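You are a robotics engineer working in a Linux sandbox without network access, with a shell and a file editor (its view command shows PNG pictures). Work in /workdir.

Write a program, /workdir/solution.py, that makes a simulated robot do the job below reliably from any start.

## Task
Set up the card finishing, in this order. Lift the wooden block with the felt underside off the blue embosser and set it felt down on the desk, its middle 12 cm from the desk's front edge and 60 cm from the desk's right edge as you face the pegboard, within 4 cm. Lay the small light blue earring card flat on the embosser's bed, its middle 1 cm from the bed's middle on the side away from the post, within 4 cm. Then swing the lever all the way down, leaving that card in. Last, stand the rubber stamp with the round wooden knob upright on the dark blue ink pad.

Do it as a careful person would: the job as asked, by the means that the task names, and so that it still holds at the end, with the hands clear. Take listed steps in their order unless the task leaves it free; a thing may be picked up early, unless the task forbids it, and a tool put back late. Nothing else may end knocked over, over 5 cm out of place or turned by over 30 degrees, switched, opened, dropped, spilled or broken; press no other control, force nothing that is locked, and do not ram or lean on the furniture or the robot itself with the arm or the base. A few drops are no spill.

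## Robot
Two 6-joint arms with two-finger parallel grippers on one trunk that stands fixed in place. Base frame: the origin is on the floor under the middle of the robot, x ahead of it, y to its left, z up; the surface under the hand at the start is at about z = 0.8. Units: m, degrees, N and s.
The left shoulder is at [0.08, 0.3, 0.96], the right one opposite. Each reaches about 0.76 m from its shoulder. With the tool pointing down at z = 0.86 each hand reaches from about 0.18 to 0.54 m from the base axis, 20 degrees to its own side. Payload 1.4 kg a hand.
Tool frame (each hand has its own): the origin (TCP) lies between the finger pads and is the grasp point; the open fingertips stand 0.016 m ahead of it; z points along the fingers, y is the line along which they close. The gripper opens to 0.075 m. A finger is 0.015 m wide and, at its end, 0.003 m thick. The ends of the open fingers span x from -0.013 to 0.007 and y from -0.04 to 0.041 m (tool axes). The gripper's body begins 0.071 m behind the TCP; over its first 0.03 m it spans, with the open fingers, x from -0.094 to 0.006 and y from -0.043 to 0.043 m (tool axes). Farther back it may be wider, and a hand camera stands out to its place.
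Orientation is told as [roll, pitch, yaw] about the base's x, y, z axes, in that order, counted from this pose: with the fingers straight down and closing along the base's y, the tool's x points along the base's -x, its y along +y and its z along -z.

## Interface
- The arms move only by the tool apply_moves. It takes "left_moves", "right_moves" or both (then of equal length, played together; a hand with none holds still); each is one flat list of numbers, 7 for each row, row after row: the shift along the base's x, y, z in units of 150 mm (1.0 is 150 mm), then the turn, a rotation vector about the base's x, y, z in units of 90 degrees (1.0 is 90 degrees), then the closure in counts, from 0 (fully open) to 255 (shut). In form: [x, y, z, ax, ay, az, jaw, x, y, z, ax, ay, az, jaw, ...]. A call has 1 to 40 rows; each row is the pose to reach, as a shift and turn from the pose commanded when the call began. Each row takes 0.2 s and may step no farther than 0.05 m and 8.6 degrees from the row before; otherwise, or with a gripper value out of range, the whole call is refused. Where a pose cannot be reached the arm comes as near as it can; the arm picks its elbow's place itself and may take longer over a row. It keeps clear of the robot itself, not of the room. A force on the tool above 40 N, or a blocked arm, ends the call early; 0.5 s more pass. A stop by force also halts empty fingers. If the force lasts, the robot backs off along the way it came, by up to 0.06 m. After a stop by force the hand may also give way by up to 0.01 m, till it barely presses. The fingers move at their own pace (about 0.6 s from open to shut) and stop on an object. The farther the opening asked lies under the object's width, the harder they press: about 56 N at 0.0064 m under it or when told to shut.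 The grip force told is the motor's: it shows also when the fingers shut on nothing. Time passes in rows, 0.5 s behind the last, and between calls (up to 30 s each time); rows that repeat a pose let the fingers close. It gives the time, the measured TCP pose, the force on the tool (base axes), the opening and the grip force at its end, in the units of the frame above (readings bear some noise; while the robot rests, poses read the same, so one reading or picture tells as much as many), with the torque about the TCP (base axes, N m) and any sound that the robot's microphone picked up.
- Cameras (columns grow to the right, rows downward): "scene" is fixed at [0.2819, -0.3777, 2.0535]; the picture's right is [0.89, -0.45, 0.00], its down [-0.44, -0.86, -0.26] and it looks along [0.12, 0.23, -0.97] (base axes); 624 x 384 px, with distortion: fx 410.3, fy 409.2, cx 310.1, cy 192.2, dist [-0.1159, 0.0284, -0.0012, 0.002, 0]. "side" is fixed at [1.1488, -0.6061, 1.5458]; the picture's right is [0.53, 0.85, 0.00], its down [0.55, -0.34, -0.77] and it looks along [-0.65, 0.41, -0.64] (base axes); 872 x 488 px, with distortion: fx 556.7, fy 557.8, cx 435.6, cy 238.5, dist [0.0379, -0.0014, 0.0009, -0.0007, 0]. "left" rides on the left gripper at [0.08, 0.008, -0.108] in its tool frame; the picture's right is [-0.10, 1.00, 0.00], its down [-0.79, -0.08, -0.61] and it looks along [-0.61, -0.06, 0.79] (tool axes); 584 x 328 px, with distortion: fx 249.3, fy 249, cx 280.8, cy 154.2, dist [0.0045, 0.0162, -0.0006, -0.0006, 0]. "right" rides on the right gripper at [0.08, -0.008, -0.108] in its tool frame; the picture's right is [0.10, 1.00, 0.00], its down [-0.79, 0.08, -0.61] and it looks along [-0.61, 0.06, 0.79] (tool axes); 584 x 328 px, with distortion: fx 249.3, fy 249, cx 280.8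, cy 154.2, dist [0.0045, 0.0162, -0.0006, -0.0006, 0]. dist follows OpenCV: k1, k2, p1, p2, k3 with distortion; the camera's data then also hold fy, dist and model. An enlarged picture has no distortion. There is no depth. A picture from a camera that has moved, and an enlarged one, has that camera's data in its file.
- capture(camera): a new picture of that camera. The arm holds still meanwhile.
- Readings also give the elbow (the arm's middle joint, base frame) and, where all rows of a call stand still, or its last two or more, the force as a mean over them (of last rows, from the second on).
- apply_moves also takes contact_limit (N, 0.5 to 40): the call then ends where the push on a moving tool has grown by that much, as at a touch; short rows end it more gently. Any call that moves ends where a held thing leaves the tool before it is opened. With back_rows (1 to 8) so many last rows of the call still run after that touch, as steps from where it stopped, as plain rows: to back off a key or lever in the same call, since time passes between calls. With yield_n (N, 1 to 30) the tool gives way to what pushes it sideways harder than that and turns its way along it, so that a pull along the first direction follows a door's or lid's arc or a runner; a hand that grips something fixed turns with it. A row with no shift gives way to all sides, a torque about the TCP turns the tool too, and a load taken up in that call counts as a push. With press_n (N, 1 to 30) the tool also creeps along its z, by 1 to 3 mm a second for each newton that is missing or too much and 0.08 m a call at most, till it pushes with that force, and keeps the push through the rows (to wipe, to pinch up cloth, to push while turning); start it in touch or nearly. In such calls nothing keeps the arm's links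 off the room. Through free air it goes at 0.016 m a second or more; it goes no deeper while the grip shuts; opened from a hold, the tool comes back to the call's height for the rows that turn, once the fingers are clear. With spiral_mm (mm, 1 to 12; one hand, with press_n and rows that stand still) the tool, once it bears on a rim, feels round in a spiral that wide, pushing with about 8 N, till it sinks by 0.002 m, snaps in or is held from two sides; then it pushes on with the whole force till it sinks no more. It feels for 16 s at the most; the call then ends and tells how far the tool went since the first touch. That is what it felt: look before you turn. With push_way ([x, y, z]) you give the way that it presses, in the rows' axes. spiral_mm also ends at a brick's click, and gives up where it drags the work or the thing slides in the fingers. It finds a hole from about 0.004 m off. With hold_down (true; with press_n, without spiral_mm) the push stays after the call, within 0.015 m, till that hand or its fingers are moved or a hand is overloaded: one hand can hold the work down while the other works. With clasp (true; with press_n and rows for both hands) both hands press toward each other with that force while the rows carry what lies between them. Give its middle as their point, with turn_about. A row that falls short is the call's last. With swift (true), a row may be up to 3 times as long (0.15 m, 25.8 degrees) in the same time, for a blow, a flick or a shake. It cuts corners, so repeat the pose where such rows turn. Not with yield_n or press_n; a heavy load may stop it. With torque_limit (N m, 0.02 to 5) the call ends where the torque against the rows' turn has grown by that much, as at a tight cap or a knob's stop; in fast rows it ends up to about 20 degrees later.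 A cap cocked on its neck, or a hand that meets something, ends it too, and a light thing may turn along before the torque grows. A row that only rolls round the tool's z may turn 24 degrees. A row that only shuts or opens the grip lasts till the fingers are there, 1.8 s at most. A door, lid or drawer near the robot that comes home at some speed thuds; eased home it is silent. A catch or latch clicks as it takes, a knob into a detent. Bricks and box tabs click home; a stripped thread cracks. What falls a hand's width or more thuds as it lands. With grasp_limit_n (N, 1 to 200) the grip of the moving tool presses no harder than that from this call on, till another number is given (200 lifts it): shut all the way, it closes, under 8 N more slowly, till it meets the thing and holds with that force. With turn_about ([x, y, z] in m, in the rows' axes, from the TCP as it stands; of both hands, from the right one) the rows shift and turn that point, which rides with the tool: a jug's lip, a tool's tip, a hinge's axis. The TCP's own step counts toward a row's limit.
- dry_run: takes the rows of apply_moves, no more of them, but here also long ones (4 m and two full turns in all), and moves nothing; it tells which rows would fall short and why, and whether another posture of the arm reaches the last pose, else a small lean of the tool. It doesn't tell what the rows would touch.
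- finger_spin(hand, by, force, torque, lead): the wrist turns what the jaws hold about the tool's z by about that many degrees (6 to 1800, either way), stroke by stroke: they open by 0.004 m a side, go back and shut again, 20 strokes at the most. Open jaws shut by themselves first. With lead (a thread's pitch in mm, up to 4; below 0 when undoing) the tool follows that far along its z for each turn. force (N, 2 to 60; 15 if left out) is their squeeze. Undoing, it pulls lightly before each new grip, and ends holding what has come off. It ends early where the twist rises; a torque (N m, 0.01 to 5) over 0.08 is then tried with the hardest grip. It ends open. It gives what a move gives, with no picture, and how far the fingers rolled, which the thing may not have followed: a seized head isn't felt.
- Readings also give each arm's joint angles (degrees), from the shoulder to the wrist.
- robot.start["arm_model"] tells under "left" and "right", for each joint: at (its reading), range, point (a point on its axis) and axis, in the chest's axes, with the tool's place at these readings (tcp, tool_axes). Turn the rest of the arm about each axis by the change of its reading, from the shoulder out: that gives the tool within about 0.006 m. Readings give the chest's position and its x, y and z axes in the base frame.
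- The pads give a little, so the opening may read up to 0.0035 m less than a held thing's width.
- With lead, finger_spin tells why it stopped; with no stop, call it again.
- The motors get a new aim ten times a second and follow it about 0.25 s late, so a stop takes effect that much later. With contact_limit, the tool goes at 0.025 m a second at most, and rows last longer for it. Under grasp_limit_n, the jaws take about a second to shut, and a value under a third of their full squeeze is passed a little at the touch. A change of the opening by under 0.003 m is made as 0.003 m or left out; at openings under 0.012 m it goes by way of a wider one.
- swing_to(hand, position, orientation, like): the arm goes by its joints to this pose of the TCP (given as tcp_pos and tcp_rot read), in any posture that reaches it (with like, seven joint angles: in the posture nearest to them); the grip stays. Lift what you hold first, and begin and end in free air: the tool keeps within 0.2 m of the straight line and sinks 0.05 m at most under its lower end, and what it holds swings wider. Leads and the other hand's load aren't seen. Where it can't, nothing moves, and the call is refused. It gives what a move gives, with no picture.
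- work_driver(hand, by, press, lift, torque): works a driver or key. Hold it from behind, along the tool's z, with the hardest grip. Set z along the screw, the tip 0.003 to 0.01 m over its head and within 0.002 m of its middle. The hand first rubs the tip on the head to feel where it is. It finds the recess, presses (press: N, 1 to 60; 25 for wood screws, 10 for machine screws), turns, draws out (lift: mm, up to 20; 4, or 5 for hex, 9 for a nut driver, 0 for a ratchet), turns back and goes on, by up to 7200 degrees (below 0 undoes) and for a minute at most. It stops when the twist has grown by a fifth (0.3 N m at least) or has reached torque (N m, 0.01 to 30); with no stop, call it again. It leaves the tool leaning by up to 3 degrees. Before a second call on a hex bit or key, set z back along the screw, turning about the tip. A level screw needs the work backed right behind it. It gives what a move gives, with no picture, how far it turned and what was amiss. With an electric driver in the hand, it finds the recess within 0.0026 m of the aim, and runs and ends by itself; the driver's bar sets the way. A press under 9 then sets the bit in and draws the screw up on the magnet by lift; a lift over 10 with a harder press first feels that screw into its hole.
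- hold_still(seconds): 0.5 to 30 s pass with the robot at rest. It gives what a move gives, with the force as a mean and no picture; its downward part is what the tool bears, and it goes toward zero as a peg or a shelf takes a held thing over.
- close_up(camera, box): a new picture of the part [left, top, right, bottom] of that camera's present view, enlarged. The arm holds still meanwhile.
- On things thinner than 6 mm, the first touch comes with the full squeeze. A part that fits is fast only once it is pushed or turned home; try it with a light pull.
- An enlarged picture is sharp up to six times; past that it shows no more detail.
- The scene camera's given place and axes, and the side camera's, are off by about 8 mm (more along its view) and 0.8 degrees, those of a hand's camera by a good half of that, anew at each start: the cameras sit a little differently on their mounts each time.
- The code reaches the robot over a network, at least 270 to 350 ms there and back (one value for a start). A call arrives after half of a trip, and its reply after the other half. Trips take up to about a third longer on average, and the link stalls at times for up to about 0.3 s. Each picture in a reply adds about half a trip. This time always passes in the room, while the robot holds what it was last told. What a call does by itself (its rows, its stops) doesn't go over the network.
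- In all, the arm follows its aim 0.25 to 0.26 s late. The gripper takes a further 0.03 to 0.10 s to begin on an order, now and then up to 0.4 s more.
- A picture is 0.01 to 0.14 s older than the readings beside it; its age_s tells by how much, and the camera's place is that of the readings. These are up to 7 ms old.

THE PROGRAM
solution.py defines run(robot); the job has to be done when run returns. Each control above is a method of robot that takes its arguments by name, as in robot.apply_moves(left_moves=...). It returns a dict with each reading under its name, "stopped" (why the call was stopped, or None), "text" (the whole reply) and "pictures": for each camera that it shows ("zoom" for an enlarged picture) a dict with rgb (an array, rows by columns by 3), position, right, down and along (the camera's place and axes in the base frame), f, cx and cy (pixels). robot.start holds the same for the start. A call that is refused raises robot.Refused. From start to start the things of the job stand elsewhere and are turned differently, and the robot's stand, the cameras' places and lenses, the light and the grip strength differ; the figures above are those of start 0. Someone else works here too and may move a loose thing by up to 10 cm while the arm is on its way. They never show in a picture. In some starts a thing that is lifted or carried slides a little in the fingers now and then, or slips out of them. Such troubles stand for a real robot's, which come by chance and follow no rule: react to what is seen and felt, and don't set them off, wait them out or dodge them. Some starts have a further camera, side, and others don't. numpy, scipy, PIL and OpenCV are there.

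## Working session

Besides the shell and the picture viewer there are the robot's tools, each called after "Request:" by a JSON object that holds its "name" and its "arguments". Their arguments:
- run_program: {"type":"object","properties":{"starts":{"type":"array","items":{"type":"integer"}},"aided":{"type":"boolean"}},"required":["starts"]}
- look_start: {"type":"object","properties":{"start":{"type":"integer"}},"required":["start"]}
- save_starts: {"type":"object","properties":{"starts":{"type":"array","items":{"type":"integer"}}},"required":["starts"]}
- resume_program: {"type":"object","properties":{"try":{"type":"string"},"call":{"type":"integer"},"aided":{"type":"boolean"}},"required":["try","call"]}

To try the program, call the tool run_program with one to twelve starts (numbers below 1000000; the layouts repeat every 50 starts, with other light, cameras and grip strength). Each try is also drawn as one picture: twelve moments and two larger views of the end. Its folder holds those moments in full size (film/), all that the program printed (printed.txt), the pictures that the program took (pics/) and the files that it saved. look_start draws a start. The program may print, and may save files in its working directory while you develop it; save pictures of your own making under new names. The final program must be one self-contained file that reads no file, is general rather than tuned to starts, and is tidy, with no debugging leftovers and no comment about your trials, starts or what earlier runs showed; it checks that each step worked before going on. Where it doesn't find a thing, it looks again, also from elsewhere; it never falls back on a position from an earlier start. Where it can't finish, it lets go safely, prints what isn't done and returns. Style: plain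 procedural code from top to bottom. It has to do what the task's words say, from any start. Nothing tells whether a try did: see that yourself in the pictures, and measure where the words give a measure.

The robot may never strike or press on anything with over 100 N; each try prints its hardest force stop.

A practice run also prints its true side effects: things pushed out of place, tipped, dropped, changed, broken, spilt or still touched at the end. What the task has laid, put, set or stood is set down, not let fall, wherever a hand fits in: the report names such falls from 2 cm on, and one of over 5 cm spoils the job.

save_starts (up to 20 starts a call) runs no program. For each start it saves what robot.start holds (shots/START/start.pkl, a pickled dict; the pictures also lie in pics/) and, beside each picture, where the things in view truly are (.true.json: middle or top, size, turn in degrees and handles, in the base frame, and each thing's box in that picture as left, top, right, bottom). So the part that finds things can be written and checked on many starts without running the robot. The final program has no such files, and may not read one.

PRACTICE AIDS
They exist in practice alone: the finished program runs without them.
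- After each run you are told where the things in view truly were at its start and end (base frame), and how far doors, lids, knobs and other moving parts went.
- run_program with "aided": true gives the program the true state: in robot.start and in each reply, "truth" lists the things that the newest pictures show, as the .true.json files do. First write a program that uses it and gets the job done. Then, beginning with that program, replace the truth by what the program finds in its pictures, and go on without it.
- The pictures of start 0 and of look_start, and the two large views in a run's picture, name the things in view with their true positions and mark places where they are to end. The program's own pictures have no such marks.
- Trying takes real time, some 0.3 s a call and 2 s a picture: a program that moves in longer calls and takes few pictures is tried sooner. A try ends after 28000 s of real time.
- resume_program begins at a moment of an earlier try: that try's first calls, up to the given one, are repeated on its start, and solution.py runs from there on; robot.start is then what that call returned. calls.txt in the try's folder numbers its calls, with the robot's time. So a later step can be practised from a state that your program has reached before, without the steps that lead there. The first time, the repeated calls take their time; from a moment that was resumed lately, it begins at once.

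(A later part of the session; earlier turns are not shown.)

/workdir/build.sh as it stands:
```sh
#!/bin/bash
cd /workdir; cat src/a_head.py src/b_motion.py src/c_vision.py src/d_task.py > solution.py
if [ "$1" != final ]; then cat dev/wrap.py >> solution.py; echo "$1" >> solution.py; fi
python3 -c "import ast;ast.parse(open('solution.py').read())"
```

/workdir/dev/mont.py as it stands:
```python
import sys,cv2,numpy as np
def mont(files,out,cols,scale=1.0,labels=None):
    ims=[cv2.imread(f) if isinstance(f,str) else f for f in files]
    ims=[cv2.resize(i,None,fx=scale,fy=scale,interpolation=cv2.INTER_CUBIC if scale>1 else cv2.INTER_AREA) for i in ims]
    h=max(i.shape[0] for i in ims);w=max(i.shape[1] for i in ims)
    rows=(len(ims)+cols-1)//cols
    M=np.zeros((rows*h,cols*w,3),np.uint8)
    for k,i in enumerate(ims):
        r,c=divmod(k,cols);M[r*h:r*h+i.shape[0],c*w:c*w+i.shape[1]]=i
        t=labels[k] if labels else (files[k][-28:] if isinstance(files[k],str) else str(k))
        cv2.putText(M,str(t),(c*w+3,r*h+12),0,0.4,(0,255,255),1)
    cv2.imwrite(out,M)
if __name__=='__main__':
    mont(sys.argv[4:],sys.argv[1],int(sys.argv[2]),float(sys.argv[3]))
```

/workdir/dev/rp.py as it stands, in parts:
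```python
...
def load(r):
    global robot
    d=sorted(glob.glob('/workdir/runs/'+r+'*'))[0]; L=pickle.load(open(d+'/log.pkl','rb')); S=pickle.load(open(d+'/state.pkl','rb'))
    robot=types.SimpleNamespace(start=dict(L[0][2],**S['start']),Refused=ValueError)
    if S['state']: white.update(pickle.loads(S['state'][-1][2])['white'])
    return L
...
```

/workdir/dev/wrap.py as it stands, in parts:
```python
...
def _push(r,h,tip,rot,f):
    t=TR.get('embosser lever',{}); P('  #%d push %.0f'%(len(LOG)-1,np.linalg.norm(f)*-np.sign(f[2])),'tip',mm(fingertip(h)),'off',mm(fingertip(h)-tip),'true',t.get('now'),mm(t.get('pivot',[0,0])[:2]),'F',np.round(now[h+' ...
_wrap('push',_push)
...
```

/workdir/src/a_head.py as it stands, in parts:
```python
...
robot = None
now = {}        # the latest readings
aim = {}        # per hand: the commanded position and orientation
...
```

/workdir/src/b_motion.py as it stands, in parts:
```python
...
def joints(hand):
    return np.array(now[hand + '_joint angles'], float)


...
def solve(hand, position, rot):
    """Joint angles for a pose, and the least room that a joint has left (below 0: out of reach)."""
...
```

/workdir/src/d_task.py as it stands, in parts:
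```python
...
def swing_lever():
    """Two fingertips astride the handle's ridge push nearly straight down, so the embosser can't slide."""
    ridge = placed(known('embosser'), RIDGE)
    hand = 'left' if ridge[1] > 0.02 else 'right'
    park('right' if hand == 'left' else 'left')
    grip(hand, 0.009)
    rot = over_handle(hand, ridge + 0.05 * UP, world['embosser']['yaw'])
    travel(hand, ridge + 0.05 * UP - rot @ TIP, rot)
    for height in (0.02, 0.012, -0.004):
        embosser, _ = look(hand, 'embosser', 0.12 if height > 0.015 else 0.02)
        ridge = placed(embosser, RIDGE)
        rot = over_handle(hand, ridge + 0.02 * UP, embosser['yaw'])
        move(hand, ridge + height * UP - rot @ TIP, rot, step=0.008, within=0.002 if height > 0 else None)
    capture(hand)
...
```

View /workdir/dev/m1.png

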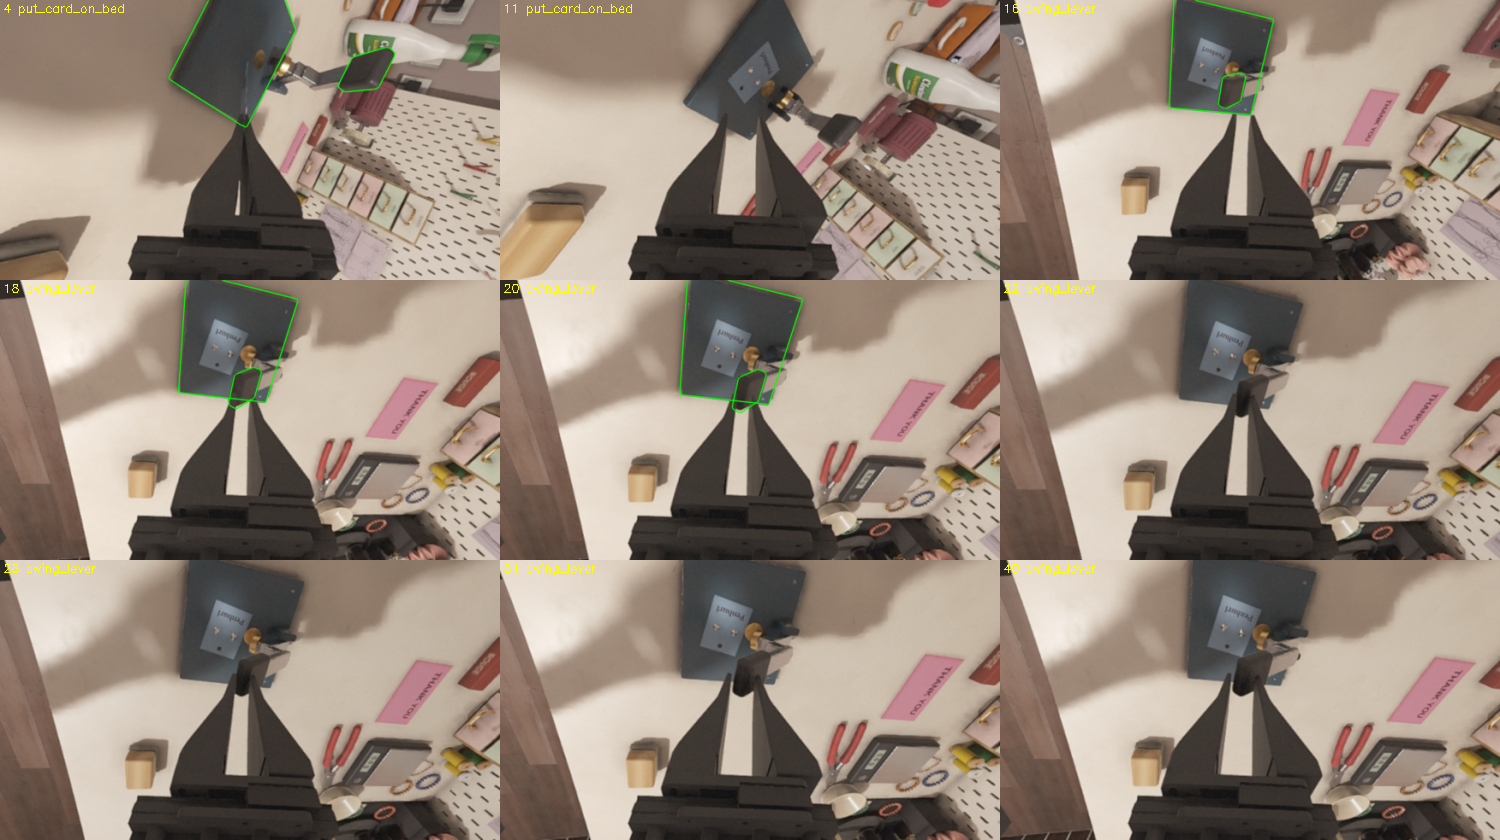

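```bash
cd /workdir; cat > /tmp/a.py <<'E'
exec(open('/workdir/dev/rp.py').read())
L=load('016')
m=robot.start['arm_model']['right']
for k,v in m.items(): print(k,np.array(v).round(3).tolist())
for i in range(21,43):
    o=L[i][2]
    if 'right_finger_gap' in o: print(i,o['right_finger_gap'],o['right_gripper_force'],o['right_moment'],o['right_joint angles'])
E
python3 /tmp/a.py; ls runs; grep -il block runs/0*/calls.txt runs/0*/printed.txt 2>/dev/null| head -20; cat dev/t7.py | head -80
```

```text
at [-0.04, 26.81, 0.0, 93.23, 59.77, 90.32, -0.41]
range [[-148.0, 173.0], [-88.0, 118.0], [0.0, 0.0], [2.0, 175.0], [-88.0, 88.0], [2.0, 178.0], [-118.0, 118.0]]
point [[0.06, -0.3, -0.041], [0.08, -0.3, 0.0], [0.08, -0.3, 0.0], [0.199, -0.3, 0.236], [0.441, -0.3, 0.165], [0.481, -0.3, 0.091], [0.442, -0.3, 0.056]]
axis [[0.0, 0.0, 1.0], [0.001, 1.0, 0.0], [0.0, 0.0, 0.0], [0.001, 1.0, 0.0], [0.001, 1.0, 0.0], [-1.0, 0.001, -0.003], [0.003, -0.006, -1.0]]
003_start0
003_start20
003_start4
004_start8
005_start0
006_start22
007_start10
007_start2
007_start3
007_start35
008_start2
009_start2
010_start2
011_start2
012_start2
012_start35
012_start8
013_start8
014_start8
015_start1
016_start1
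runs/003_start0/printed.txt
runs/003_start20/printed.txt
runs/003_start4/printed.txt
K=np.array([60,85,1,80,10.5,10,10.])
def main(robot):
    S['jaw']['right']=255
    h='right'; TIP=np.array([0,0,.016]); pv=np.array([.616,-.05,.83])
    q=np.array(S['o'][h+'_joint angles']); aim=fk(h,q+[.4,.6,0,-.5,2.3,0,.5])[:2]
    yaw=28; L=[29,22,18,14]; v=tip(h)-pv; a0=np.degrees(np.arctan2(v[2],-v[0])); r0=np.hypot(v[0],v[2]); y0=v[1]; P(a0,r0,y0)
    arc=lambda th: pv+r0*np.array([-np.cos(np.radians(a0-th)),y0/r0,np.sin(np.radians(a0-th))])
    def push(F,th,ph):
        nonlocal aim,q
        R=down(yaw,np.interp(th,(0,15,30,45),L)); ref=arc(th); q=ik(h,ref-R@TIP,R,q); p,r,ax,pt=fk(h,q)
        ph=np.radians(ph); f=F*np.array([-np.sin(ph),0,-np.cos(ph)])
        dq=np.degrees(np.cross(ax,ref-pt)@f/K); new=fk(h,q+dq)[:2]
        shift(h,new[0]-aim[0],Rot.from_matrix(new[1]@aim[1].T).as_rotvec(),step=.008,hold=1); aim=new
        o=S['o'];T=S['T']['embosser lever']; v=tip(h)-pv; t2=a0-np.degrees(np.arctan2(v[2],-v[0]))
        P('%.0f ph %.0f est %.0f true %.1f r %.0f y %.0f'%(F,np.degrees(ph),t2,T['now'],np.hypot(v[0],v[2])*1e3,v[1]*1e3),np.round(o[h+'_contact_force']),T['pivot'][:2],'lag %.3f'%np.linalg.norm(new[0]-o[h+'_tcp_pos']),np.round(q+dq-o[h+'_joint angles']).astype(int)[[0,1,3,4,5]],(o['stopped'] or '')[10:60], o['text'][o['text'].find('ound'):][:40] if 'ound' in o['text'] else '')
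        return t2
    F=4; th=last=0; stall=0
    for i in range(40):
        th=push(F,np.clip(th,0,47),max(10-th*.5,-2))
        if S['o']['stopped'] or np.linalg.norm(tip(h)-arc(th))>.03: break
        if th-last<2.5: F+=2
        stall=stall+1 if th-last<1.2 else 0
        last=th
        if (stall>=3 and th>36) or F>36: break
        if i%3==0: snap(h,'lever push')
    snap(h,'lever bottom')Traceback (most recent call last):
  File "/tmp/a.py", line 4, in <module>
    for k,v in m.items(): print(k,np.array(v).round(3).tolist())
                                  ~~~~~~~~~~~~~~~~~^^^
numpy._core._exceptions._UFuncOutputCastingError: Cannot cast ufunc 'multiply' output from dtype('float64') to dtype('bool') with casting rule 'same_kind'
```

```bash
cd /workdir; cat > /tmp/b.py <<'E'
import pickle,glob,numpy as np
for d in sorted(glob.glob('/workdir/runs/0*')):
    try: L=pickle.load(open(d+'/log.pkl','rb'))
    except Exception as e: continue
    for i,(n,k,o) in enumerate(L):
        if o.get('stopped'):
            print(d[-12:],i,{a:b for a,b in k.items() if 'moves' not in a},o['stopped'][:230])
E
python3 /tmp/b.py
```

```text
s/005_start0 46 {'contact_limit': 3} stopped in row 4 (right hand): the force on the tool changed by as much as was asked; the commanded pose now lies on the row's line, as far along as the tool got
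/007_start10 48 {} stopped in row 1 (right hand): the arm was blocked; the commanded pose is now the measured one
s/007_start2 64 {} stopped in row 5 (left hand): the held thing left the tool; the commanded pose is now the measured one
s/007_start3 48 {} stopped in row 1 (right hand): the arm was blocked; the commanded pose is now the measured one
s/007_start3 64 {} stopped in row 16 (left hand): the held thing left the tool; the commanded pose is now the measured one
/007_start35 48 {} stopped in row 1 (right hand): the arm was blocked; the commanded pose is now the measured one
s/008_start2 17 {} stopped in row 3 (right hand): the arm was blocked; the commanded pose is now the measured one
s/008_start2 29 {} stopped in row 5 (right hand): the arm was blocked; the commanded pose is now the measured one
s/009_start2 14 {} stopped in row 1 (right hand): the arm was blocked; the commanded pose is now the measured one
s/010_start2 1 {} stopped in row 8 (right hand): the held thing left the tool; the commanded pose is now the measured one
s/011_start2 17 {} stopped in row 2 (right hand): the arm was blocked (hand on something outside); the commanded pose is now the measured one
s/016_start1 42 {} stopped in row 1 (right hand): the held thing left the tool; the commanded pose is now the measured one
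```

```bash
cd /workdir; sed -i 's/for k,v in m.items(): print(k,np.array(v).round(3).tolist())/print({k:v for k,v in m.items() if k not in ("at","range","point","axis")})/' /tmp/a.py; python3 /tmp/a.py; for r in 008_start2 009_start2 011_start2 012_start2 012_start35 012_start8 013_start8 014_start8; do echo "=== $r"; if [ -f runs/$r/log.txt ]; then tail -28 runs/$r/log.txt | cut -c1-150; else tail -28 runs/$r/printed.txt | cut -c1-150; fi; done
```

```text
{'slides': [False, False, False, False, False, False, False], 'tcp': [0.398, -0.3015, -0.0755], 'tool_axes': [[-1.0, -0.0064, -0.0031], [-0.0064, 1.0, -0.0057], [0.0031, -0.0057, -1.0]]}
21 0.01 0.7 [-0.08, 0.02, -0.07] [30.5, 48.1, 0.0, 44.7, 74.1, 89.9, 109.8]
23 0.01 0.4 [0.03, -0.03, -0.02] [30.6, 48.4, 0.0, 44.4, 74.6, 90.1, 109.9]
24 0.0103 1.5 [0.05, -0.07, 0.01] [30.7, 48.1, 0.0, 45.2, 74.2, 90.0, 109.9]
25 0.0105 2.3 [0.07, -0.02, 0.02] [30.8, 49.5, 0.0, 42.5, 76.3, 90.0, 109.8]
26 0.0105 2.4 [0.09, 0.01, 0.05] [30.8, 49.1, 0.0, 43.5, 75.7, 90.0, 110.0]
27 0.0105 2.6 [-0.02, 0.01, -0.03] [30.8, 48.8, 0.0, 44.1, 75.3, 90.0, 109.9]
29 0.0105 3.5 [0.06, 0.05, 0.05] [30.8, 48.3, 0.0, 45.1, 74.6, 90.0, 109.9]
30 0.0107 4.0 [0.1, -0.04, 0.03] [30.8, 50.1, 0.0, 41.9, 77.1, 89.9, 109.9]
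31 0.0175 43.8 [0.26, -0.38, -0.15] [30.7, 50.6, 0.0, 42.2, 76.9, 90.8, 110.6]
32 0.0175 41.9 [0.18, -0.27, -0.16] [30.7, 49.7, 0.0, 43.9, 75.7, 90.7, 110.6]
33 0.0175 41.9 [0.23, -0.33, -0.13] [30.7, 49.8, 0.0, 44.1, 75.8, 90.8, 110.6]
35 0.0175 42.0 [0.27, -0.36, -0.19] [30.8, 50.9, 0.0, 42.0, 77.4, 90.9, 110.5]
36 0.0175 41.7 [0.3, -0.37, -0.13] [30.8, 50.4, 0.0, 43.2, 76.6, 90.9, 110.5]
37 0.0175 42.1 [0.24, -0.47, -0.19] [30.9, 49.7, 0.0, 44.7, 75.8, 90.9, 110.6]
38 0.0175 42.3 [0.38, -0.55, -0.23] [31.1, 49.6, 0.0, 46.4, 75.4, 90.9, 110.5]
39 0.0175 42.5 [0.43, -0.54, -0.2] [31.2, 50.1, 0.0, 45.6, 76.1, 91.0, 110.5]
41 0.0175 42.9 [0.33, -0.51, -0.25] [31.6, 50.7, 0.0, 45.4, 77.8, 91.0, 110.5]
42 0.0138 3.5 [-0.01, 0.06, 0.09] [30.9, 49.1, 0.0, 43.7, 77.5, 89.5, 111.1]
=== 008_start2
14 3 [0.5052, 0.0478, 0.9212] [-3.6, -44.5, 3.1] [5.4, 0.1, 14.4] 1.2 [0.566, 0.051] 
16 5 [0.4992, 0.0475, 0.9169] [-4.0, -44.1, 3.5] [2.6, -3.0, 13.6] 4.7 [0.566, 0.051] 
16 8 [0.4937, 0.0475, 0.9111] [-4.1, -43.8, 3.5] [5.3, -0.2, 15.8] 6.4 [0.566, 0.051] 
16 12 [0.4899, 0.0474, 0.9076] [-4.1, -44.2, 3.5] [3.5, -1.4, 14.9] 8.9 [0.566, 0.051] 
16 15 [0.4879, 0.0471, 0.9051] [-3.8, -44.5, 3.4] [5.2, -0.5, 15.8] 10.4 [0.566, 0.051] 
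18 17 [0.4818, 0.0469, 0.898] [-4.0, -44.2, 3.6] [1.9, -2.0, 15.9] 14.5 [0.566, 0.051] 
18 22 [0.478, 0.0469, 0.8927] [-4.0, -44.3, 3.5] [3.0, -1.6, 16.7] 17.5 [0.566, 0.051] 
18 26 [0.4752, 0.0472, 0.8876] [-3.9, -44.3, 3.5] [5.8, 0.3, 16.7] 18.7 [0.566, 0.052] 
18 28 [0.4735, 0.047, 0.8833] [-3.7, -44.7, 3.3] [3.5, -0.2, 17.1] 19.4 [0.565, 0.052] 
20 31 [0.4943, 0.0496, 0.8985] [-0.1, -50.8, -2.0] [2.7, 1.5, 3.6] -0.0 [0.56, 0.051] stopped in row 3 (right hand): the arm was blocked; the commande
20 22 [0.4925, 0.049, 0.9004] [-3.4, -45.7, 1.4] [0.1, -0.1, 2.1] -0.0 [0.559, 0.051] 
22 20 [0.492, 0.0488, 0.8997] [-3.4, -45.6, 1.5] [-0.2, -3.2, 3.0] -0.0 [0.559, 0.051] 
24 21 [0.4916, 0.0489, 0.8997] [-3.1, -45.9, 1.3] [6.1, 3.5, 4.1] -0.0 [0.559, 0.051] 
26 21 [0.4878, 0.0481, 0.8995] [-2.7, -44.9, 1.3] [8.0, 5.8, 6.1] -0.0 [0.556, 0.051] 
15.8 [0.4922, 0.0501, 0.9006] [-2.9, -45.7, 1.6] -0.0 [0.558, 0.054] 
8.5 [0.5135, 0.063, 0.9002] [-3.0, -48.5, 2.3] -0.0 [0.576, 0.069] 
4.1 [0.5487, 0.0828, 0.9028] [-0.8, -51.3, 0.2] -0.0 [0.605, 0.086] 
1.5 [0.5714, 0.0962, 0.908] [0.8, -52.4, -1.0] -0.0 [0.628, 0.105] 
-0.1 [0.5756, 0.0907, 0.8883] [-1.1, -52.2, 0.7] -0.0 [0.635, 0.098] 
-1.1 [0.5875, 0.0873, 0.8932] [0.4, -53.4, -1.2] -0.0 [0.644, 0.091] 
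-1.6 [0.5972, 0.0906, 0.9027] [2.5, -55.7, -2.3] -0.0 [0.651, 0.092] 
-2.0 [0.5754, 0.0698, 0.9435] [13.4, -62.6, -9.9] -0.0 [0.613, 0.059] stopped in row 5 (right hand): the arm was blocked; the commanded pose is now th
-2 [0.572, 0.0674, 0.9126] [-4.4, -49.5, 4.3] -0.0 [0.631, 0.079] 
-2 [0.583, 0.076, 0.9109] [-1.3, -52.4, 1.7] -0.0 [0.636, 0.081] 
-2 [0.5865, 0.0797, 0.923] [4.2, -56.5, -2.4] -0.0 [0.637, 0.081] 
-2 [0.59, 0.0823, 0.9042] [0.5, -53.5, 1.7] -0.0 [0.645, 0.092] 
-2 [0.5834, 0.0776, 0.9079] [4.3, -56.9, -1.6] -0.0 [0.64, 0.086] 
-2 [0.5796, 0.0748, 0.9043] [1.1, -54.2, 0.6] -0.0 [0.637, 0.083] 
=== 009_start2
grip #1 [0.511, 0.0465, 0.9272] [-2.3, -45.0, 1.5] F [0.3, 0.3, 2.8] gap 0.0294 56.8 None
10 45 0 [0.5067, 0.0484, 0.9245] [-2.4, -45.0, 2.5] [7.1, 5.0, 11.3] 0.3 [0.566, 0.052] lag 0.073 [ 3  3  6 -5] 
10 40 2 [0.5067, 0.0482, 0.925] [-2.8, -41.0, 2.6] [-4.0, -7.5, 5.6] -0.0 [0.566, 0.052] lag 0.074 [ 3  3  6 -6] 
12 35 1 [0.5062, 0.0477, 0.9259] [-2.8, -36.2, 2.4] [3.6, 1.0, 12.8] 0.0 [0.566, 0.052] lag 0.082 [ 4  3  7 -7] 
14 32 1 [0.4991, 0.042, 0.9108] [-4.7, -30.4, 3.2] [3.2, -2.1, 10.5] 0.3 [0.566, 0.052] lag 0.074 [ 2  6  5 -7] 
14 28 13 [0.5049, 0.0477, 0.925] [-2.0, -32.6, 1.9] [-2.4, -2.3, 13.2] 1.1 [0.566, 0.052] lag 0.099 [ 5  6  8 -9] 
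14 32 1 [0.5045, 0.0479, 0.9253] [-2.2, -32.7, 2.0] [0.3, -5.4, 11.0] 1.2 [0.566, 0.052] lag 0.090 [ 3  6  7 -7] 
16 32 1 [0.5008, 0.046, 0.9195] [-3.3, -31.4, 2.4] [4.4, 0.1, 13.8] 1.2 [0.566, 0.052] lag 0.095 [ 2  9  5 -8] 
16 30 7 [0.5025, 0.048, 0.9245] [-2.4, -32.5, 2.0] [-1.7, -3.9, 12.7] 1.8 [0.566, 0.052] lag 0.103 [ 5  5  9 -9] 
16 31 2 [0.5026, 0.0484, 0.9247] [-2.5, -32.2, 1.9] [0.4, -4.0, 12.9] 1.8 [0.565, 0.052] lag 0.100 [ 3  8  7 -8] 
18 31 2 [0.5036, 0.0511, 0.9303] [-1.4, -33.1, 1.5] [-0.8, -6.0, 12.8] 2.6 [0.565, 0.052] lag 0.116 [ 7  4 11 -9] 
18 33 -3 [0.5027, 0.0516, 0.9306] [-1.6, -33.3, 1.5] [3.9, -3.9, 13.8] 2.9 [0.565, 0.052] lag 0.116 [ 4  8  9 -8] 
20 33 -5 [0.4979, 0.0485, 0.9226] [-2.8, -32.1, 2.2] [3.4, -5.0, 15.2] 3.4 [0.565, 0.052] lag 0.118 [ 6  5 11 -9] 
20 30 4 [0.5112, 0.0493, 0.9297] [-2.7, -35.3, 1.4] [6.8, 4.9, 2.3] 0.2 [0.567, 0.051] lag 0.136 [  6   6  14 -12]  row 1 (right hand): the arm was bl
=== 011_start2
go err [ 2.5  3.2 -7.4] [-0.6 -0.3 -0.1] #1 [0.4254, -0.0127, 0.9757] [-0.8, -34.9, 40.2] F [2.5, 3.3, 0.4] gap 0.0748 0.1 None
go err [-1.2  0.6  4.9] [ 0.1 -0.5  0.2] #3 [0.5171, 0.0447, 0.9758] [-0.3, -35.5, 40.2] F [7.4, 5.0, 3.8] gap 0.0 39.6 None
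go err [ 5.8 -1.7  1.3] [ 0.4 -0.5 -0.2] #5 [0.5087, 0.0424, 0.9444] [0.0, -35.6, 39.6] F [5.4, 3.1, 2.3] gap 0.0 39.0 None
6 37 -4 [-0.  1. -4.] [10.1, 3.5, 6.2] -0.0 [0.566, 0.05] lag 0.046 [ 2  1  6 -3] 
8 36 -3 [-1.  0. -4.] [3.7, -1.9, 4.3] -0.0 [0.565, 0.05] lag 0.060 [ 3  1  8 -3] 
10 36 -1 [-4.  0. -6.] [6.1, -0.5, 7.2] 2.4 [0.564, 0.05] lag 0.072 [ 3  1  9 -4] 
10 34 2 [-2.  0. -5.] [-2.8, -7.3, 5.0] 4.2 [0.564, 0.05] lag 0.072 [ 3  1  9 -4] 
12 33 4 [-6.  1. -7.] [5.2, -2.0, 7.9] 8.2 [0.563, 0.05] lag 0.081 [ 4  2 10 -4] 
12 31 9 [-2.  1. -4.] [4.7, -2.8, 7.7] 10.0 [0.563, 0.05] lag 0.082 [ 4  2 10 -4] 
14 30 11 [-7.  8. -6.] [7.0, 0.6, 10.7] 14.2 [0.563, 0.05] lag 0.090 [ 5  2 12 -4] 
14 27 15 [-2. 10. -3.] [8.0, 1.5, 10.5] 16.4 [0.563, 0.05] lag 0.091 [ 5  2 12 -4] 
16 26 17 [12. 19. 13.] [-0.4, -0.7, 0.9] -0.0 [0.562, 0.05] lag 0.123 [ 6  4 16 -5]  row 2 (right hand): the arm was blocked (hand on 
=== 012_start2
go err [ -5.    0.3 -15.2] [-0.6  1.6  0.2] #8 [0.49, -0.0067, 0.8438] [2.2, -44.4, 88.7] F [-0.6, 0.2, -2.9] gap 0.0395 22.2 None
go err [ 3.5 -0.4  5.7] [-0.5 -0.6  0.1] #10 [0.4135, -0.2074, 0.8587] [-0.9, -44.5, 90.7] F [3.7, 0.6, 0.2] gap 0.0395 22.2 None
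   >> felt wiping block [0.413, -0.201, 0.845] -91.0 2 None
go err [ 1.6  1.7 11.2] [ 0.4 -1.1  0.1] #12 [0.4116, -0.2053, 0.8312] [-1.6, -45.4, 91.2] F [-0.5, -0.2, 3.7] gap 0.0395 22.7 None
   >> felt wiping block [0.412, -0.199, 0.818] -91.0 2 None
open #13 [0.4112, -0.2056, 0.8292] [-1.3, -45.5, 91.0] F [0.6, -0.2, 2.4] gap 0.0745 0.0 None
go err [-3.9  1.9 -9. ] [0.6 0.9 0. ] #14 [0.4061, -0.2351, 0.889] [1.3, -45.6, 89.1] F [-4.2, 2.6, -1.4] gap 0.0745 0.0 None
   >> felt wiping block [0.412, -0.198, 0.817] -90.0 0 None
=====
go err [ 2.  -0.5  5.2] [-0.6 -0.   0.8] #16 [0.352, -0.4005, 0.9652] [-0.6, -10.0, 0.9] F [-6.6, 3.0, -2.4] gap 0.0745 0.1 None
leans [21, 17, 13, 10] yaw -30.82278301810003
go err [-2.5  1.1 -2.2] [0.  0.6 0.4] #17 [0.4214, 0.1142, 0.9826] [-0.3, -21.5, -30.3] F [-2.4, 2.3, -2.0] gap 0.075 0.1 None
go err [ -2.    1.3 -10.5] [ 0.9  1.8 -0.3] #19 [0.5134, 0.0544, 0.9589] [-0.1, -20.0, -31.1] F [7.6, -4.1, 2.1] gap 0.0 43.8 None
go err [10.8 -0.9 17.3] [-1.6 -4.1  0.1] #21 [0.5149, 0.052, 0.9622] [0.8, -25.3, -31.0] F [-9.9, 6.8, -3.9] gap 0.0 43.6 None
4 est 15 true -0.0 r 115 y 3 [-10.   6.  -3.] [0.566, 0.05] lag 0.006 [ 0  0  0 -1  0]  
4 est 29 true -0.0 r 115 y 2 [-1.  1. -0.] [0.566, 0.05] lag 0.008 [ 0 -1  1 -1  1]  
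4 est 38 true -0.0 r 118 y 1 [-4.  3.  0.] [0.566, 0.05] lag 0.006 [ 0 -1  1 -2  1]  
4 est 42 true -0.0 r 118 y 1 [ 2. -1.  4.] [0.566, 0.05] lag 0.006 [ 0  0  1 -2  0]  
4 est 43 true -0.0 r 118 y 1 [-6.  4.  4.] [0.566, 0.05] lag 0.012 [ 0  1  1 -2  0]  
6 est 43 true -0.0 r 118 y 1 [ 2. -0.  9.] [0.566, 0.05] lag 0.019 [ 0  2  2 -2  0]  
8 est 43 true -0.0 r 118 y 1 [-4.  5.  8.] [0.566, 0.05] lag 0.025 [ 0  2  2 -2  0]  
7 est 43 true -0.0 r 118 y 2 [-3.  3.  8.] [0.566, 0.05] lag 0.022 [ 0  2  2 -2 -1]  
4 est 43 true -0.0 r 118 y 1 [0. 1. 6.] [0.566, 0.05] lag 0.013 [ 0  1  1 -2 -1]  
1 est 43 true -0.0 r 118 y 1 [ 3. -1.  6.] [0.566, 0.05] lag 0.005 [ 0  0  1 -2 -1]  
-2 est 43 true -0.0 r 118 y 1 [-3.  2.  0.] [0.566, 0.05] lag 0.008 [ 0 -1  0 -2 -1]  
-2 est 7 true -0.0 r 116 y -5 [-12.   5.  -5.] [0.567, 0.05] lag 0.028 [-1 -1 -1 -3  1]  
go err [13.9 -1.5  7. ] [-1.2 -3.1  0.3] #37 [0.5041, 0.0469, 0.9835] [0.7, -36.3, -30.9] F [7.1, -4.3, 2.6] gap 0.0 43.4 None
   >> embosser lever [0.535, 0.05, 0.88] None None -0.0
=== 012_start35
go err [ 0.7 -3.4  1.5] [-1.3  0.1 -0.2] #10 [0.4607, -0.2104, 0.8545] [0.1, -43.7, 89.7] F [5.1, 0.0, -1.7] gap 0.0395 21.7 None
   >> felt wiping block [0.458, -0.197, 0.846] -93.0 5 None
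go err [ 0.1 -1.   9.7] [-0.3 -1.1 -0.2] #12 [0.4601, -0.208, 0.8297] [-1.5, -44.7, 90.9] F [-0.4, 0.2, 1.2] gap 0.0395 21.5 None
   >> felt wiping block [0.457, -0.195, 0.822] -93.0 4 None
open #13 [0.46, -0.2075, 0.83] [-1.5, -45.0, 90.8] F [-0.3, 0.7, 1.6] gap 0.0745 0.1 None
go err [ -2.2   1.3 -11.3] [0.  1.3 0.3] #14 [0.4578, -0.2357, 0.8867] [1.9, -45.0, 89.0] F [-2.7, 1.6, -2.7] gap 0.0745 0.0 None
   >> felt wiping block [0.456, -0.196, 0.817] -86.0 0 None
=====
go err [1.5 2.6 3.5] [-0.5 -0.2  0.9] #16 [0.3515, -0.3974, 0.9635] [-0.5, -10.2, 1.0] F [2.0, -1.3, -1.1] gap 0.0745 0.0 None
leans [28, 22, 18, 14] yaw -28.05980386367206
go err [-6.6  1.5 -2.6] [-0.1  0.7  0.3] #17 [0.4651, 0.1154, 0.9811] [-0.5, -30.4, -27.5] F [-1.3, 1.4, -0.5] gap 0.075 0.2 None
go err [  1.4   2.  -23.7] [ 1.3  2.5 -0.2] #19 [0.5647, 0.0559, 0.9446] [0.0, -28.2, -28.3] F [10.3, -4.2, 0.7] gap 0.0 39.9 None
go err [ 6.3 -2.7 27.8] [-1.8 -3.8 -0.3] #21 [0.5587, 0.0508, 0.9719] [0.2, -32.2, -28.5] F [-10.7, 5.9, -4.2] gap 0.0 39.7 None
4 est 9 true -0.0 r 117 y 1 [-3.  2.  1.] [0.616, 0.05] lag 0.013 [ 0 -1  4 -2  0]  
4 est 22 true -0.0 r 113 y 3 [-4.  1. -1.] [0.616, 0.05] lag 0.000 [ 0 -1  3 -2  0]  
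4 est 31 true -0.0 r 116 y 3 [0. 1. 2.] [0.616, 0.05] lag 0.003 [ 0 -1  2 -2  0]  
4 est 40 true -0.0 r 117 y 3 [-7.  5. -1.] [0.616, 0.05] lag 0.003 [ 0 -1  2 -2  0]  
4 est 47 true -0.0 r 117 y 3 [-4.  4.  1.] [0.616, 0.05] lag 0.002 [ 0  0  1 -1  0]  
4 est 47 true -0.0 r 117 y 3 [ 4. -1.  7.] [0.616, 0.05] lag 0.014 [ 0  0  3 -2 -1]  
6 est 47 true -0.0 r 117 y 3 [-6.  3.  5.] [0.616, 0.05] lag 0.021 [ 0  1  3 -3 -1]  
8 est 48 true -0.0 r 117 y 4 [-10.   6.   6.] [0.616, 0.05] lag 0.029 [ 0  1  4 -2 -1]  
7 est 47 true -0.0 r 117 y 4 [ 2. -1.  9.] [0.616, 0.05] lag 0.025 [ 0  1  3 -2 -1]  
4 est 47 true -0.0 r 117 y 3 [-4.  2.  4.] [0.616, 0.05] lag 0.014 [ 0  0  3 -3 -1]  
1 est 47 true -0.0 r 116 y 3 [-2.  2.  2.] [0.616, 0.05] lag 0.005 [ 0 -1  3 -3 -1]  
-2 est 47 true -0.0 r 116 y 2 [-5.  2. -1.] [0.616, 0.05] lag 0.010 [ 0 -2  2 -2 -1]  
-2 est 7 true -0.0 r 112 y -4 [-8.  3. -3.] [0.618, 0.05] lag 0.031 [-1 -2  0 -5  1]  
go err [17.7 -0.5 14.1] [-1.7 -4.9  1. ] #39 [0.5581, 0.0501, 0.9868] [1.1, -45.1, -27.8] F [4.2, -2.5, 1.2] gap 0.0 40.1 None
   >> embosser lever [0.586, 0.049, 0.88] None None -0.0
=== 012_start8
go err [ 1.2 -3.5  1.8] [-0.8  0.1  1. ] #16 [0.3612, -0.2535, 0.9818] [-0.7, -24.5, 31.3] F [4.3, 0.0, 0.2] gap 0.0747 0.0 None
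leans [28, 22, 18, 14] yaw 28.05980386367206
go err [-3.4  0.1  3.7] [0.3 0.1 0. ] #17 [0.4683, -0.1138, 0.9874] [0.4, -31.1, 27.9] F [-4.5, -1.6, -1.9] gap 0.0747 0.2 None
go err [ 0.8 -0.2  2.3] [ 0.2 -0.4 -0.2] #19 [0.5641, -0.0541, 0.9706] [0.0, -31.5, 27.9] F [-4.3, -2.0, -0.8] gap 0.0 39.1 None
go err [8.9 0.6 2. ] [ 0.6 -1.6 -0.1] #21 [0.5613, -0.0529, 0.9461] [-0.3, -29.7, 28.1] F [-3.0, -2.3, -1.6] gap 0.0 39.1 None
4 est -5 true -0.0 r 113 y 2 [11.  4.  6.] [0.616, -0.05] lag 0.036 [ 1  1  2  5 -1]  
6 est -4 true -0.0 r 112 y 2 [8. 2. 6.] [0.616, -0.05] lag 0.050 [ 1  2  1  7 -2]  
8 est -3 true 0.0 r 112 y 2 [ 1. -2.  4.] [0.614, -0.05] lag 0.062 [ 1  3  1 10 -2]  
10 est -1 true 1.2 r 112 y 2 [ 7. -0.  8.] [0.613, -0.05] lag 0.073 [ 1  3  3 10 -3]  
12 est 12 true -0.0 r 106 y -2 [6. 0. 7.] [0.578, -0.051] lag 0.063 [ 1  2  3  9 -3]  
12 est 12 true -0.0 r 105 y -2 [ 7. -1. 10.] [0.578, -0.051] lag 0.070 [ 1  3  3  9 -2]  
14 est 13 true 0.4 r 105 y -2 [ 2. -4.  8.] [0.578, -0.051] lag 0.080 [ 1  3  4  9 -3]  
16 est 48 true -0.0 r 128 y -18 [ 4. -2.  3.] [0.509, -0.051] lag 0.020 [ 1  1  1  3 -2]  
16 est 55 true 0.0 r 120 y -19 [ 2. -4. 13.] [0.509, -0.051] lag 0.043 [ 1  4  3 -2  0]  
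16 est 55 true 0.0 r 120 y -19 [ 3. -3. 14.] [0.509, -0.051] lag 0.043 [ 1  4  3 -2  0]  
18 est 55 true 0.1 r 120 y -19 [ 4. -2. 16.] [0.509, -0.051] lag 0.050 [ 1  4  3 -2  0]  
20 est 55 true -0.0 r 120 y -19 [-1. -5. 16.] [0.509, -0.051] lag 0.057 [ 1  5  4 -2  0]  
19 est 55 true -0.0 r 120 y -19 [ 2. -3. 15.] [0.509, -0.051] lag 0.053 [ 1  4  4 -3  0]  
16 est 55 true -0.0 r 120 y -19 [ 6. -2. 14.] [0.509, -0.051] lag 0.043 [ 1  3  4 -3  0]  
13 est 55 true -0.0 r 120 y -19 [ 5. -3. 12.] [0.509, -0.051] lag 0.033 [ 1  2  3 -3  0]  
10 est 54 true -0.0 r 119 y -19 [ 1. -5.  7.] [0.509, -0.051] lag 0.024 [ 1  1  3 -3  0]  
7 est 54 true -0.0 r 119 y -19 [ 7. -0.  7.] [0.509, -0.051] lag 0.017 [ 1  1  2 -3 -1]  
4 est 54 true -0.0 r 118 y -19 [10.  1.  4.] [0.509, -0.051] lag 0.016 [ 1 -1  1 -3 -1]  
1 est 53 true -0.0 r 118 y -19 [-3. -5. -1.] [0.508, -0.05] lag 0.020 [ 1 -1  1 -3 -1]  
-2 est 50 true -0.0 r 118 y -14 [-5. -6. -2.] [0.508, -0.048] lag 0.022 [ 1 -2  0 -3 -2]  
-2 est -2 true -0.0 r 117 y 2 [7. 4. 1.] [0.508, -0.047] lag 0.014 [-1 -1  0 -2  0]  
go err [2.1 1.1 0.3] [-0.1 -0.   0.2] #47 [0.5539, -0.0511, 0.9864] [-0.1, -40.0, 28.3] F [-0.1, 1.5, 0.2] gap 0.0 38.9 None
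   >> embosser lever [0.476, -0.045, 0.88] None None -0.0
=== 013_start8
65.91944282671247 0.11326723388356869 0.0017887940327523805
4 ph 10 est 10 true -0.0 r 103 y -5 [7. 3. 2.] [0.616, -0.05] lag 0.005 [ 0  0  1 -1  0]  
4 ph 5 est 19 true -0.0 r 106 y -3 [4. 1. 2.] [0.616, -0.05] lag 0.003 [ 0  2 -3  2  0]  
4 ph 1 est 27 true -0.0 r 106 y -3 [-1. -1. -1.] [0.616, -0.05] lag 0.002 [ 0  1 -2  1  0]  
4 ph -2 est 36 true -0.0 r 107 y -3 [4. 1. 0.] [0.616, -0.05] lag 0.002 [0 0 0 0 0]  
4 ph -2 est 45 true -0.0 r 109 y -3 [-6. -3. -0.] [0.616, -0.05] lag 0.003 [ 0  0 -1  0  0]  
4 ph -2 est 50 true -0.0 r 112 y -2 [-8. -3.  0.] [0.616, -0.05] lag 0.005 [0 1 0 0 0]  
4 ph -2 est 54 true -0.0 r 112 y -3 [ 0. -1.  0.] [0.616, -0.05] lag 0.002 [0 0 0 0 0]  
4 ph -2 est 54 true -0.0 r 112 y -3 [3. 1. 1.] [0.616, -0.05] lag 0.002 [0 0 0 0 0]  
6 ph -2 est 57 true -0.0 r 114 y -4 [2. 0. 1.] [0.616, -0.05] lag 0.003 [0 0 0 0 0]  
6 ph -2 est 57 true -0.0 r 114 y -4 [2. 1. 0.] [0.616, -0.05] lag 0.003 [0 0 0 0 0]  
8 ph -2 est 59 true -0.0 r 116 y -6 [-3. -2.  1.] [0.616, -0.05] lag 0.007 [0 1 0 0 0]  
10 ph -2 est 61 true -0.0 r 116 y -6 [2. 1. 3.] [0.616, -0.05] lag 0.009 [0 1 0 0 0]  
10 ph -2 est 61 true -0.0 r 116 y -6 [3. 2. 3.] [0.616, -0.05] lag 0.009 [0 1 0 0 0]  
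12 ph -2 est 62 true -0.0 r 116 y -7 [4. 1. 6.] [0.616, -0.05] lag 0.017 [0 2 1 0 0]  
14 ph -2 est 62 true -0.0 r 117 y -7 [-0.  0.  6.] [0.616, -0.05] lag 0.024 [0 2 1 0 0]  
=== 014_start8
65.91944282671247 0.11326723388356869 0.0014887940327523788
4 ph 10 est -0 true -0.0 r 112 y 1 [ 1. -0.  3.] [0.616, -0.05] lag 0.024 [ 0  2 -1  4 -1]  
6 ph 10 est -1 true -0.0 r 107 y 1 [6. 1. 4.] [0.616, -0.05] lag 0.036 [ 0  2  0  5 -1]  
8 ph 10 est -1 true -0.0 r 102 y 0 [-1. -2.  2.] [0.616, -0.05] lag 0.047 [ 0  2  1  7 -2]  
10 ph 10 est -1 true -0.0 r 99 y 0 [ 1. -1.  3.] [0.616, -0.05] lag 0.058 [ 1  2  2  8 -2]  
12 ph 10 est -1 true -0.0 r 97 y -1 [ 5. -0.  8.] [0.616, -0.05] lag 0.070 [ 1  3  2 10 -2]  
14 ph 10 est 4 true -0.0 r 90 y -3 [9. 2. 8.] [0.605, -0.051] lag 0.073 [ 1  3  3 10 -2]  
14 ph 8 est 6 true -0.0 r 91 y -3 [ 1. -2.  5.] [0.602, -0.052] lag 0.071 [ 1  3  2 11 -2]  
16 ph 7 est 6 true -0.0 r 91 y -3 [7. 0. 9.] [0.602, -0.052] lag 0.082 [ 1  4  3 11 -2]  
18 ph 7 est 7 true 0.1 r 90 y -4 [ 1. -2.  8.] [0.602, -0.052] lag 0.092 [ 1  4  4 12 -2]  
20 ph 7 est 28 true 1.2 r 84 y -13 [ 2. -3.  8.] [0.573, -0.052] lag 0.071 [ 1  4  1 10 -2]  
```

```bash
cd /workdir; sed -i 's/    grip(hand, 0.009)/    grip(hand, 0.005)/' src/d_task.py; python3 - <<'E'
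s=open('/workdir/dev/wrap.py').read()
s=s.replace("'dq',np.round(solve(h,*aim[h])[0]-joints(h)).astype(int)[[0,1,3,4,5]])","'dq',np.round(solve(h,*aim[h])[0]-joints(h)).astype(int)[[0,1,3,4,5]],'g %.1f %.0f'%(now[h+'_finger_gap']*1e3,now[h+'_gripper_force']))")
open('/workdir/dev/wrap.py','w').write(s)
E
./build.sh "RESUME=('016_start1',11,'swing_lever();stand_stamp();survey()')"; sed -n '1,6p;128,134p' runs/016_start1/calls.txt | cut -c1-140
```

```text
1 2.6 s apply_moves
2 7.5 s apply_moves
3 9.5 s apply_moves
4 12.0 s apply_moves
5 16.9 s apply_moves
6 19.0 s apply_moves
128 289.1 s apply_moves
129 289.5 s capture
130 291.0 s apply_moves
131 293.7 s apply_moves
132 297.0 s apply_moves
133 299.1 s apply_moves
134 299.4 s capture
```

Request:
{"name": "resume_program", "arguments": {"try": "016_start1", "call": 129, "aided": true}}

```text
start 1: the program ran to its end; ended at 375 s after 57 calls; force stops 0; side effects: none; picture: runs/017_start1/film.png
truly, at the start (base frame, m): felt wiping block middle [0.495, -0.045, 0.829], turned -90.0 degrees; desk front top [0.43, -0.05, 0.8], turned -90.0 degrees; earring card middle [0.378, -0.147, 0.8], turned 137.0 degrees; embosser bed top [0.51, 0.0, 0.812], turned -90.0 degrees; embosser lever middle [0.534, 0.0, 0.88], turned to -0.0 degrees (shut 0.0, open 45.0); rubber stamp middle [0.538, 0.29, 0.839], turned 129.0 degrees; ink pad middle [0.371, 0.124, 0.807], turned -175.0 degrees; blue jar lid middle [0.615, 0.315, 0.867], turned -90.0 degrees; blue bead jar middle [0.615, 0.315, 0.835], turned -90.0 degrees; red jar lid middle [0.615, 0.24, 0.867], turned -90.0 degrees; red bead jar middle [0.615, 0.24, 0.835], turned -90.0 degrees; white jar lid middle [0.615, 0.39, 0.867], turned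 -90.0 degrees; white bead jar middle [0.615, 0.39, 0.835], turned -90.0 degrees; bangle middle [0.62, 0.48, 0.803], turned -90.0 degrees; index card middle [0.615, -0.52, 0.801], turned -90.0 degrees; card embosser middle [0.515, 0.0, 0.821], turned -90.0 degrees
truly, at the end (base frame, m): felt wiping block middle [0.403, -0.239, 0.817], turned -91.0 degrees; desk front top [0.43, -0.05, 0.8], turned -90.0 degrees; earring card middle [0.505, 0.001, 0.812], turned 169.0 degrees; embosser bed top [0.512, 0.0, 0.812], turned -90.0 degrees; embosser lever middle [0.536, 0.0, 0.88], turned to -0.0 degrees (shut 0.0, open 45.0); rubber stamp middle [0.538, 0.29, 0.839], turned 129.0 degrees; ink pad middle [0.371, 0.124, 0.807], turned -175.0 degrees; card embosser middle [0.517, 0.0, 0.821], turned -90.0 degrees; red jar lid middle [0.615, 0.24, 0.867], turned -90.0 degrees; red bead jar middle [0.615, 0.24, 0.835], turned -90.0 degrees; blue jar lid middle [0.615, 0.315, 0.867], turned -90.0 degrees; blue bead jar middle [0.615, 0.315, 0.835], turned -90.0 degrees; spray bottle trigger middle [0.803, 0.235, 1.025], turned to -0.0 degrees (shut 0.0, open 20.0); resin pendant middle [0.73, 0.24, 0.803], turned 0.0 degrees; white jar lid middle [0.615, 0.39, 0.867], turned -90.0 degrees; resin pendant middle [0.73, 0.295, 0.803], turned 0.0 degrees
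truly, parts that move: embosser lever turns from 0 (shut) to 45 (open) degrees: -0 at the start, -0 to 45 on the way, -0 at the end; right top drawer slides from 0 (shut) to 360 (open) mm: 0 at the start, 0 to 0 on the way, 0 at the end; right middle drawer slides from 0 (shut) to 360 (open) mm: 0 at the start, 0 to 0 on the way, 0 at the end; counter plus key slides from 0 (shut) to 2 (open) mm: -0 at the start, -0 to -0 on the way, -0 at the end; counter zero key slides from 0 (shut) to 2 (open) mm: -0 at the start, -0 to -0 on the way, -0 at the end; mirror light key slides from 0 (shut) to 2 (open) mm: -0 at the start, -0 to -0 on the way, -0 at the end; tare key slides from 0 (shut) to 2 (open) mm: -0 at the start, -0 to -0 on the way, -0 at the end; spray bottle trigger turns from 0 (shut) to 20 (open) degrees: -0 at the start, -0 to -0 on the way, -0 at the end
FAILED
```

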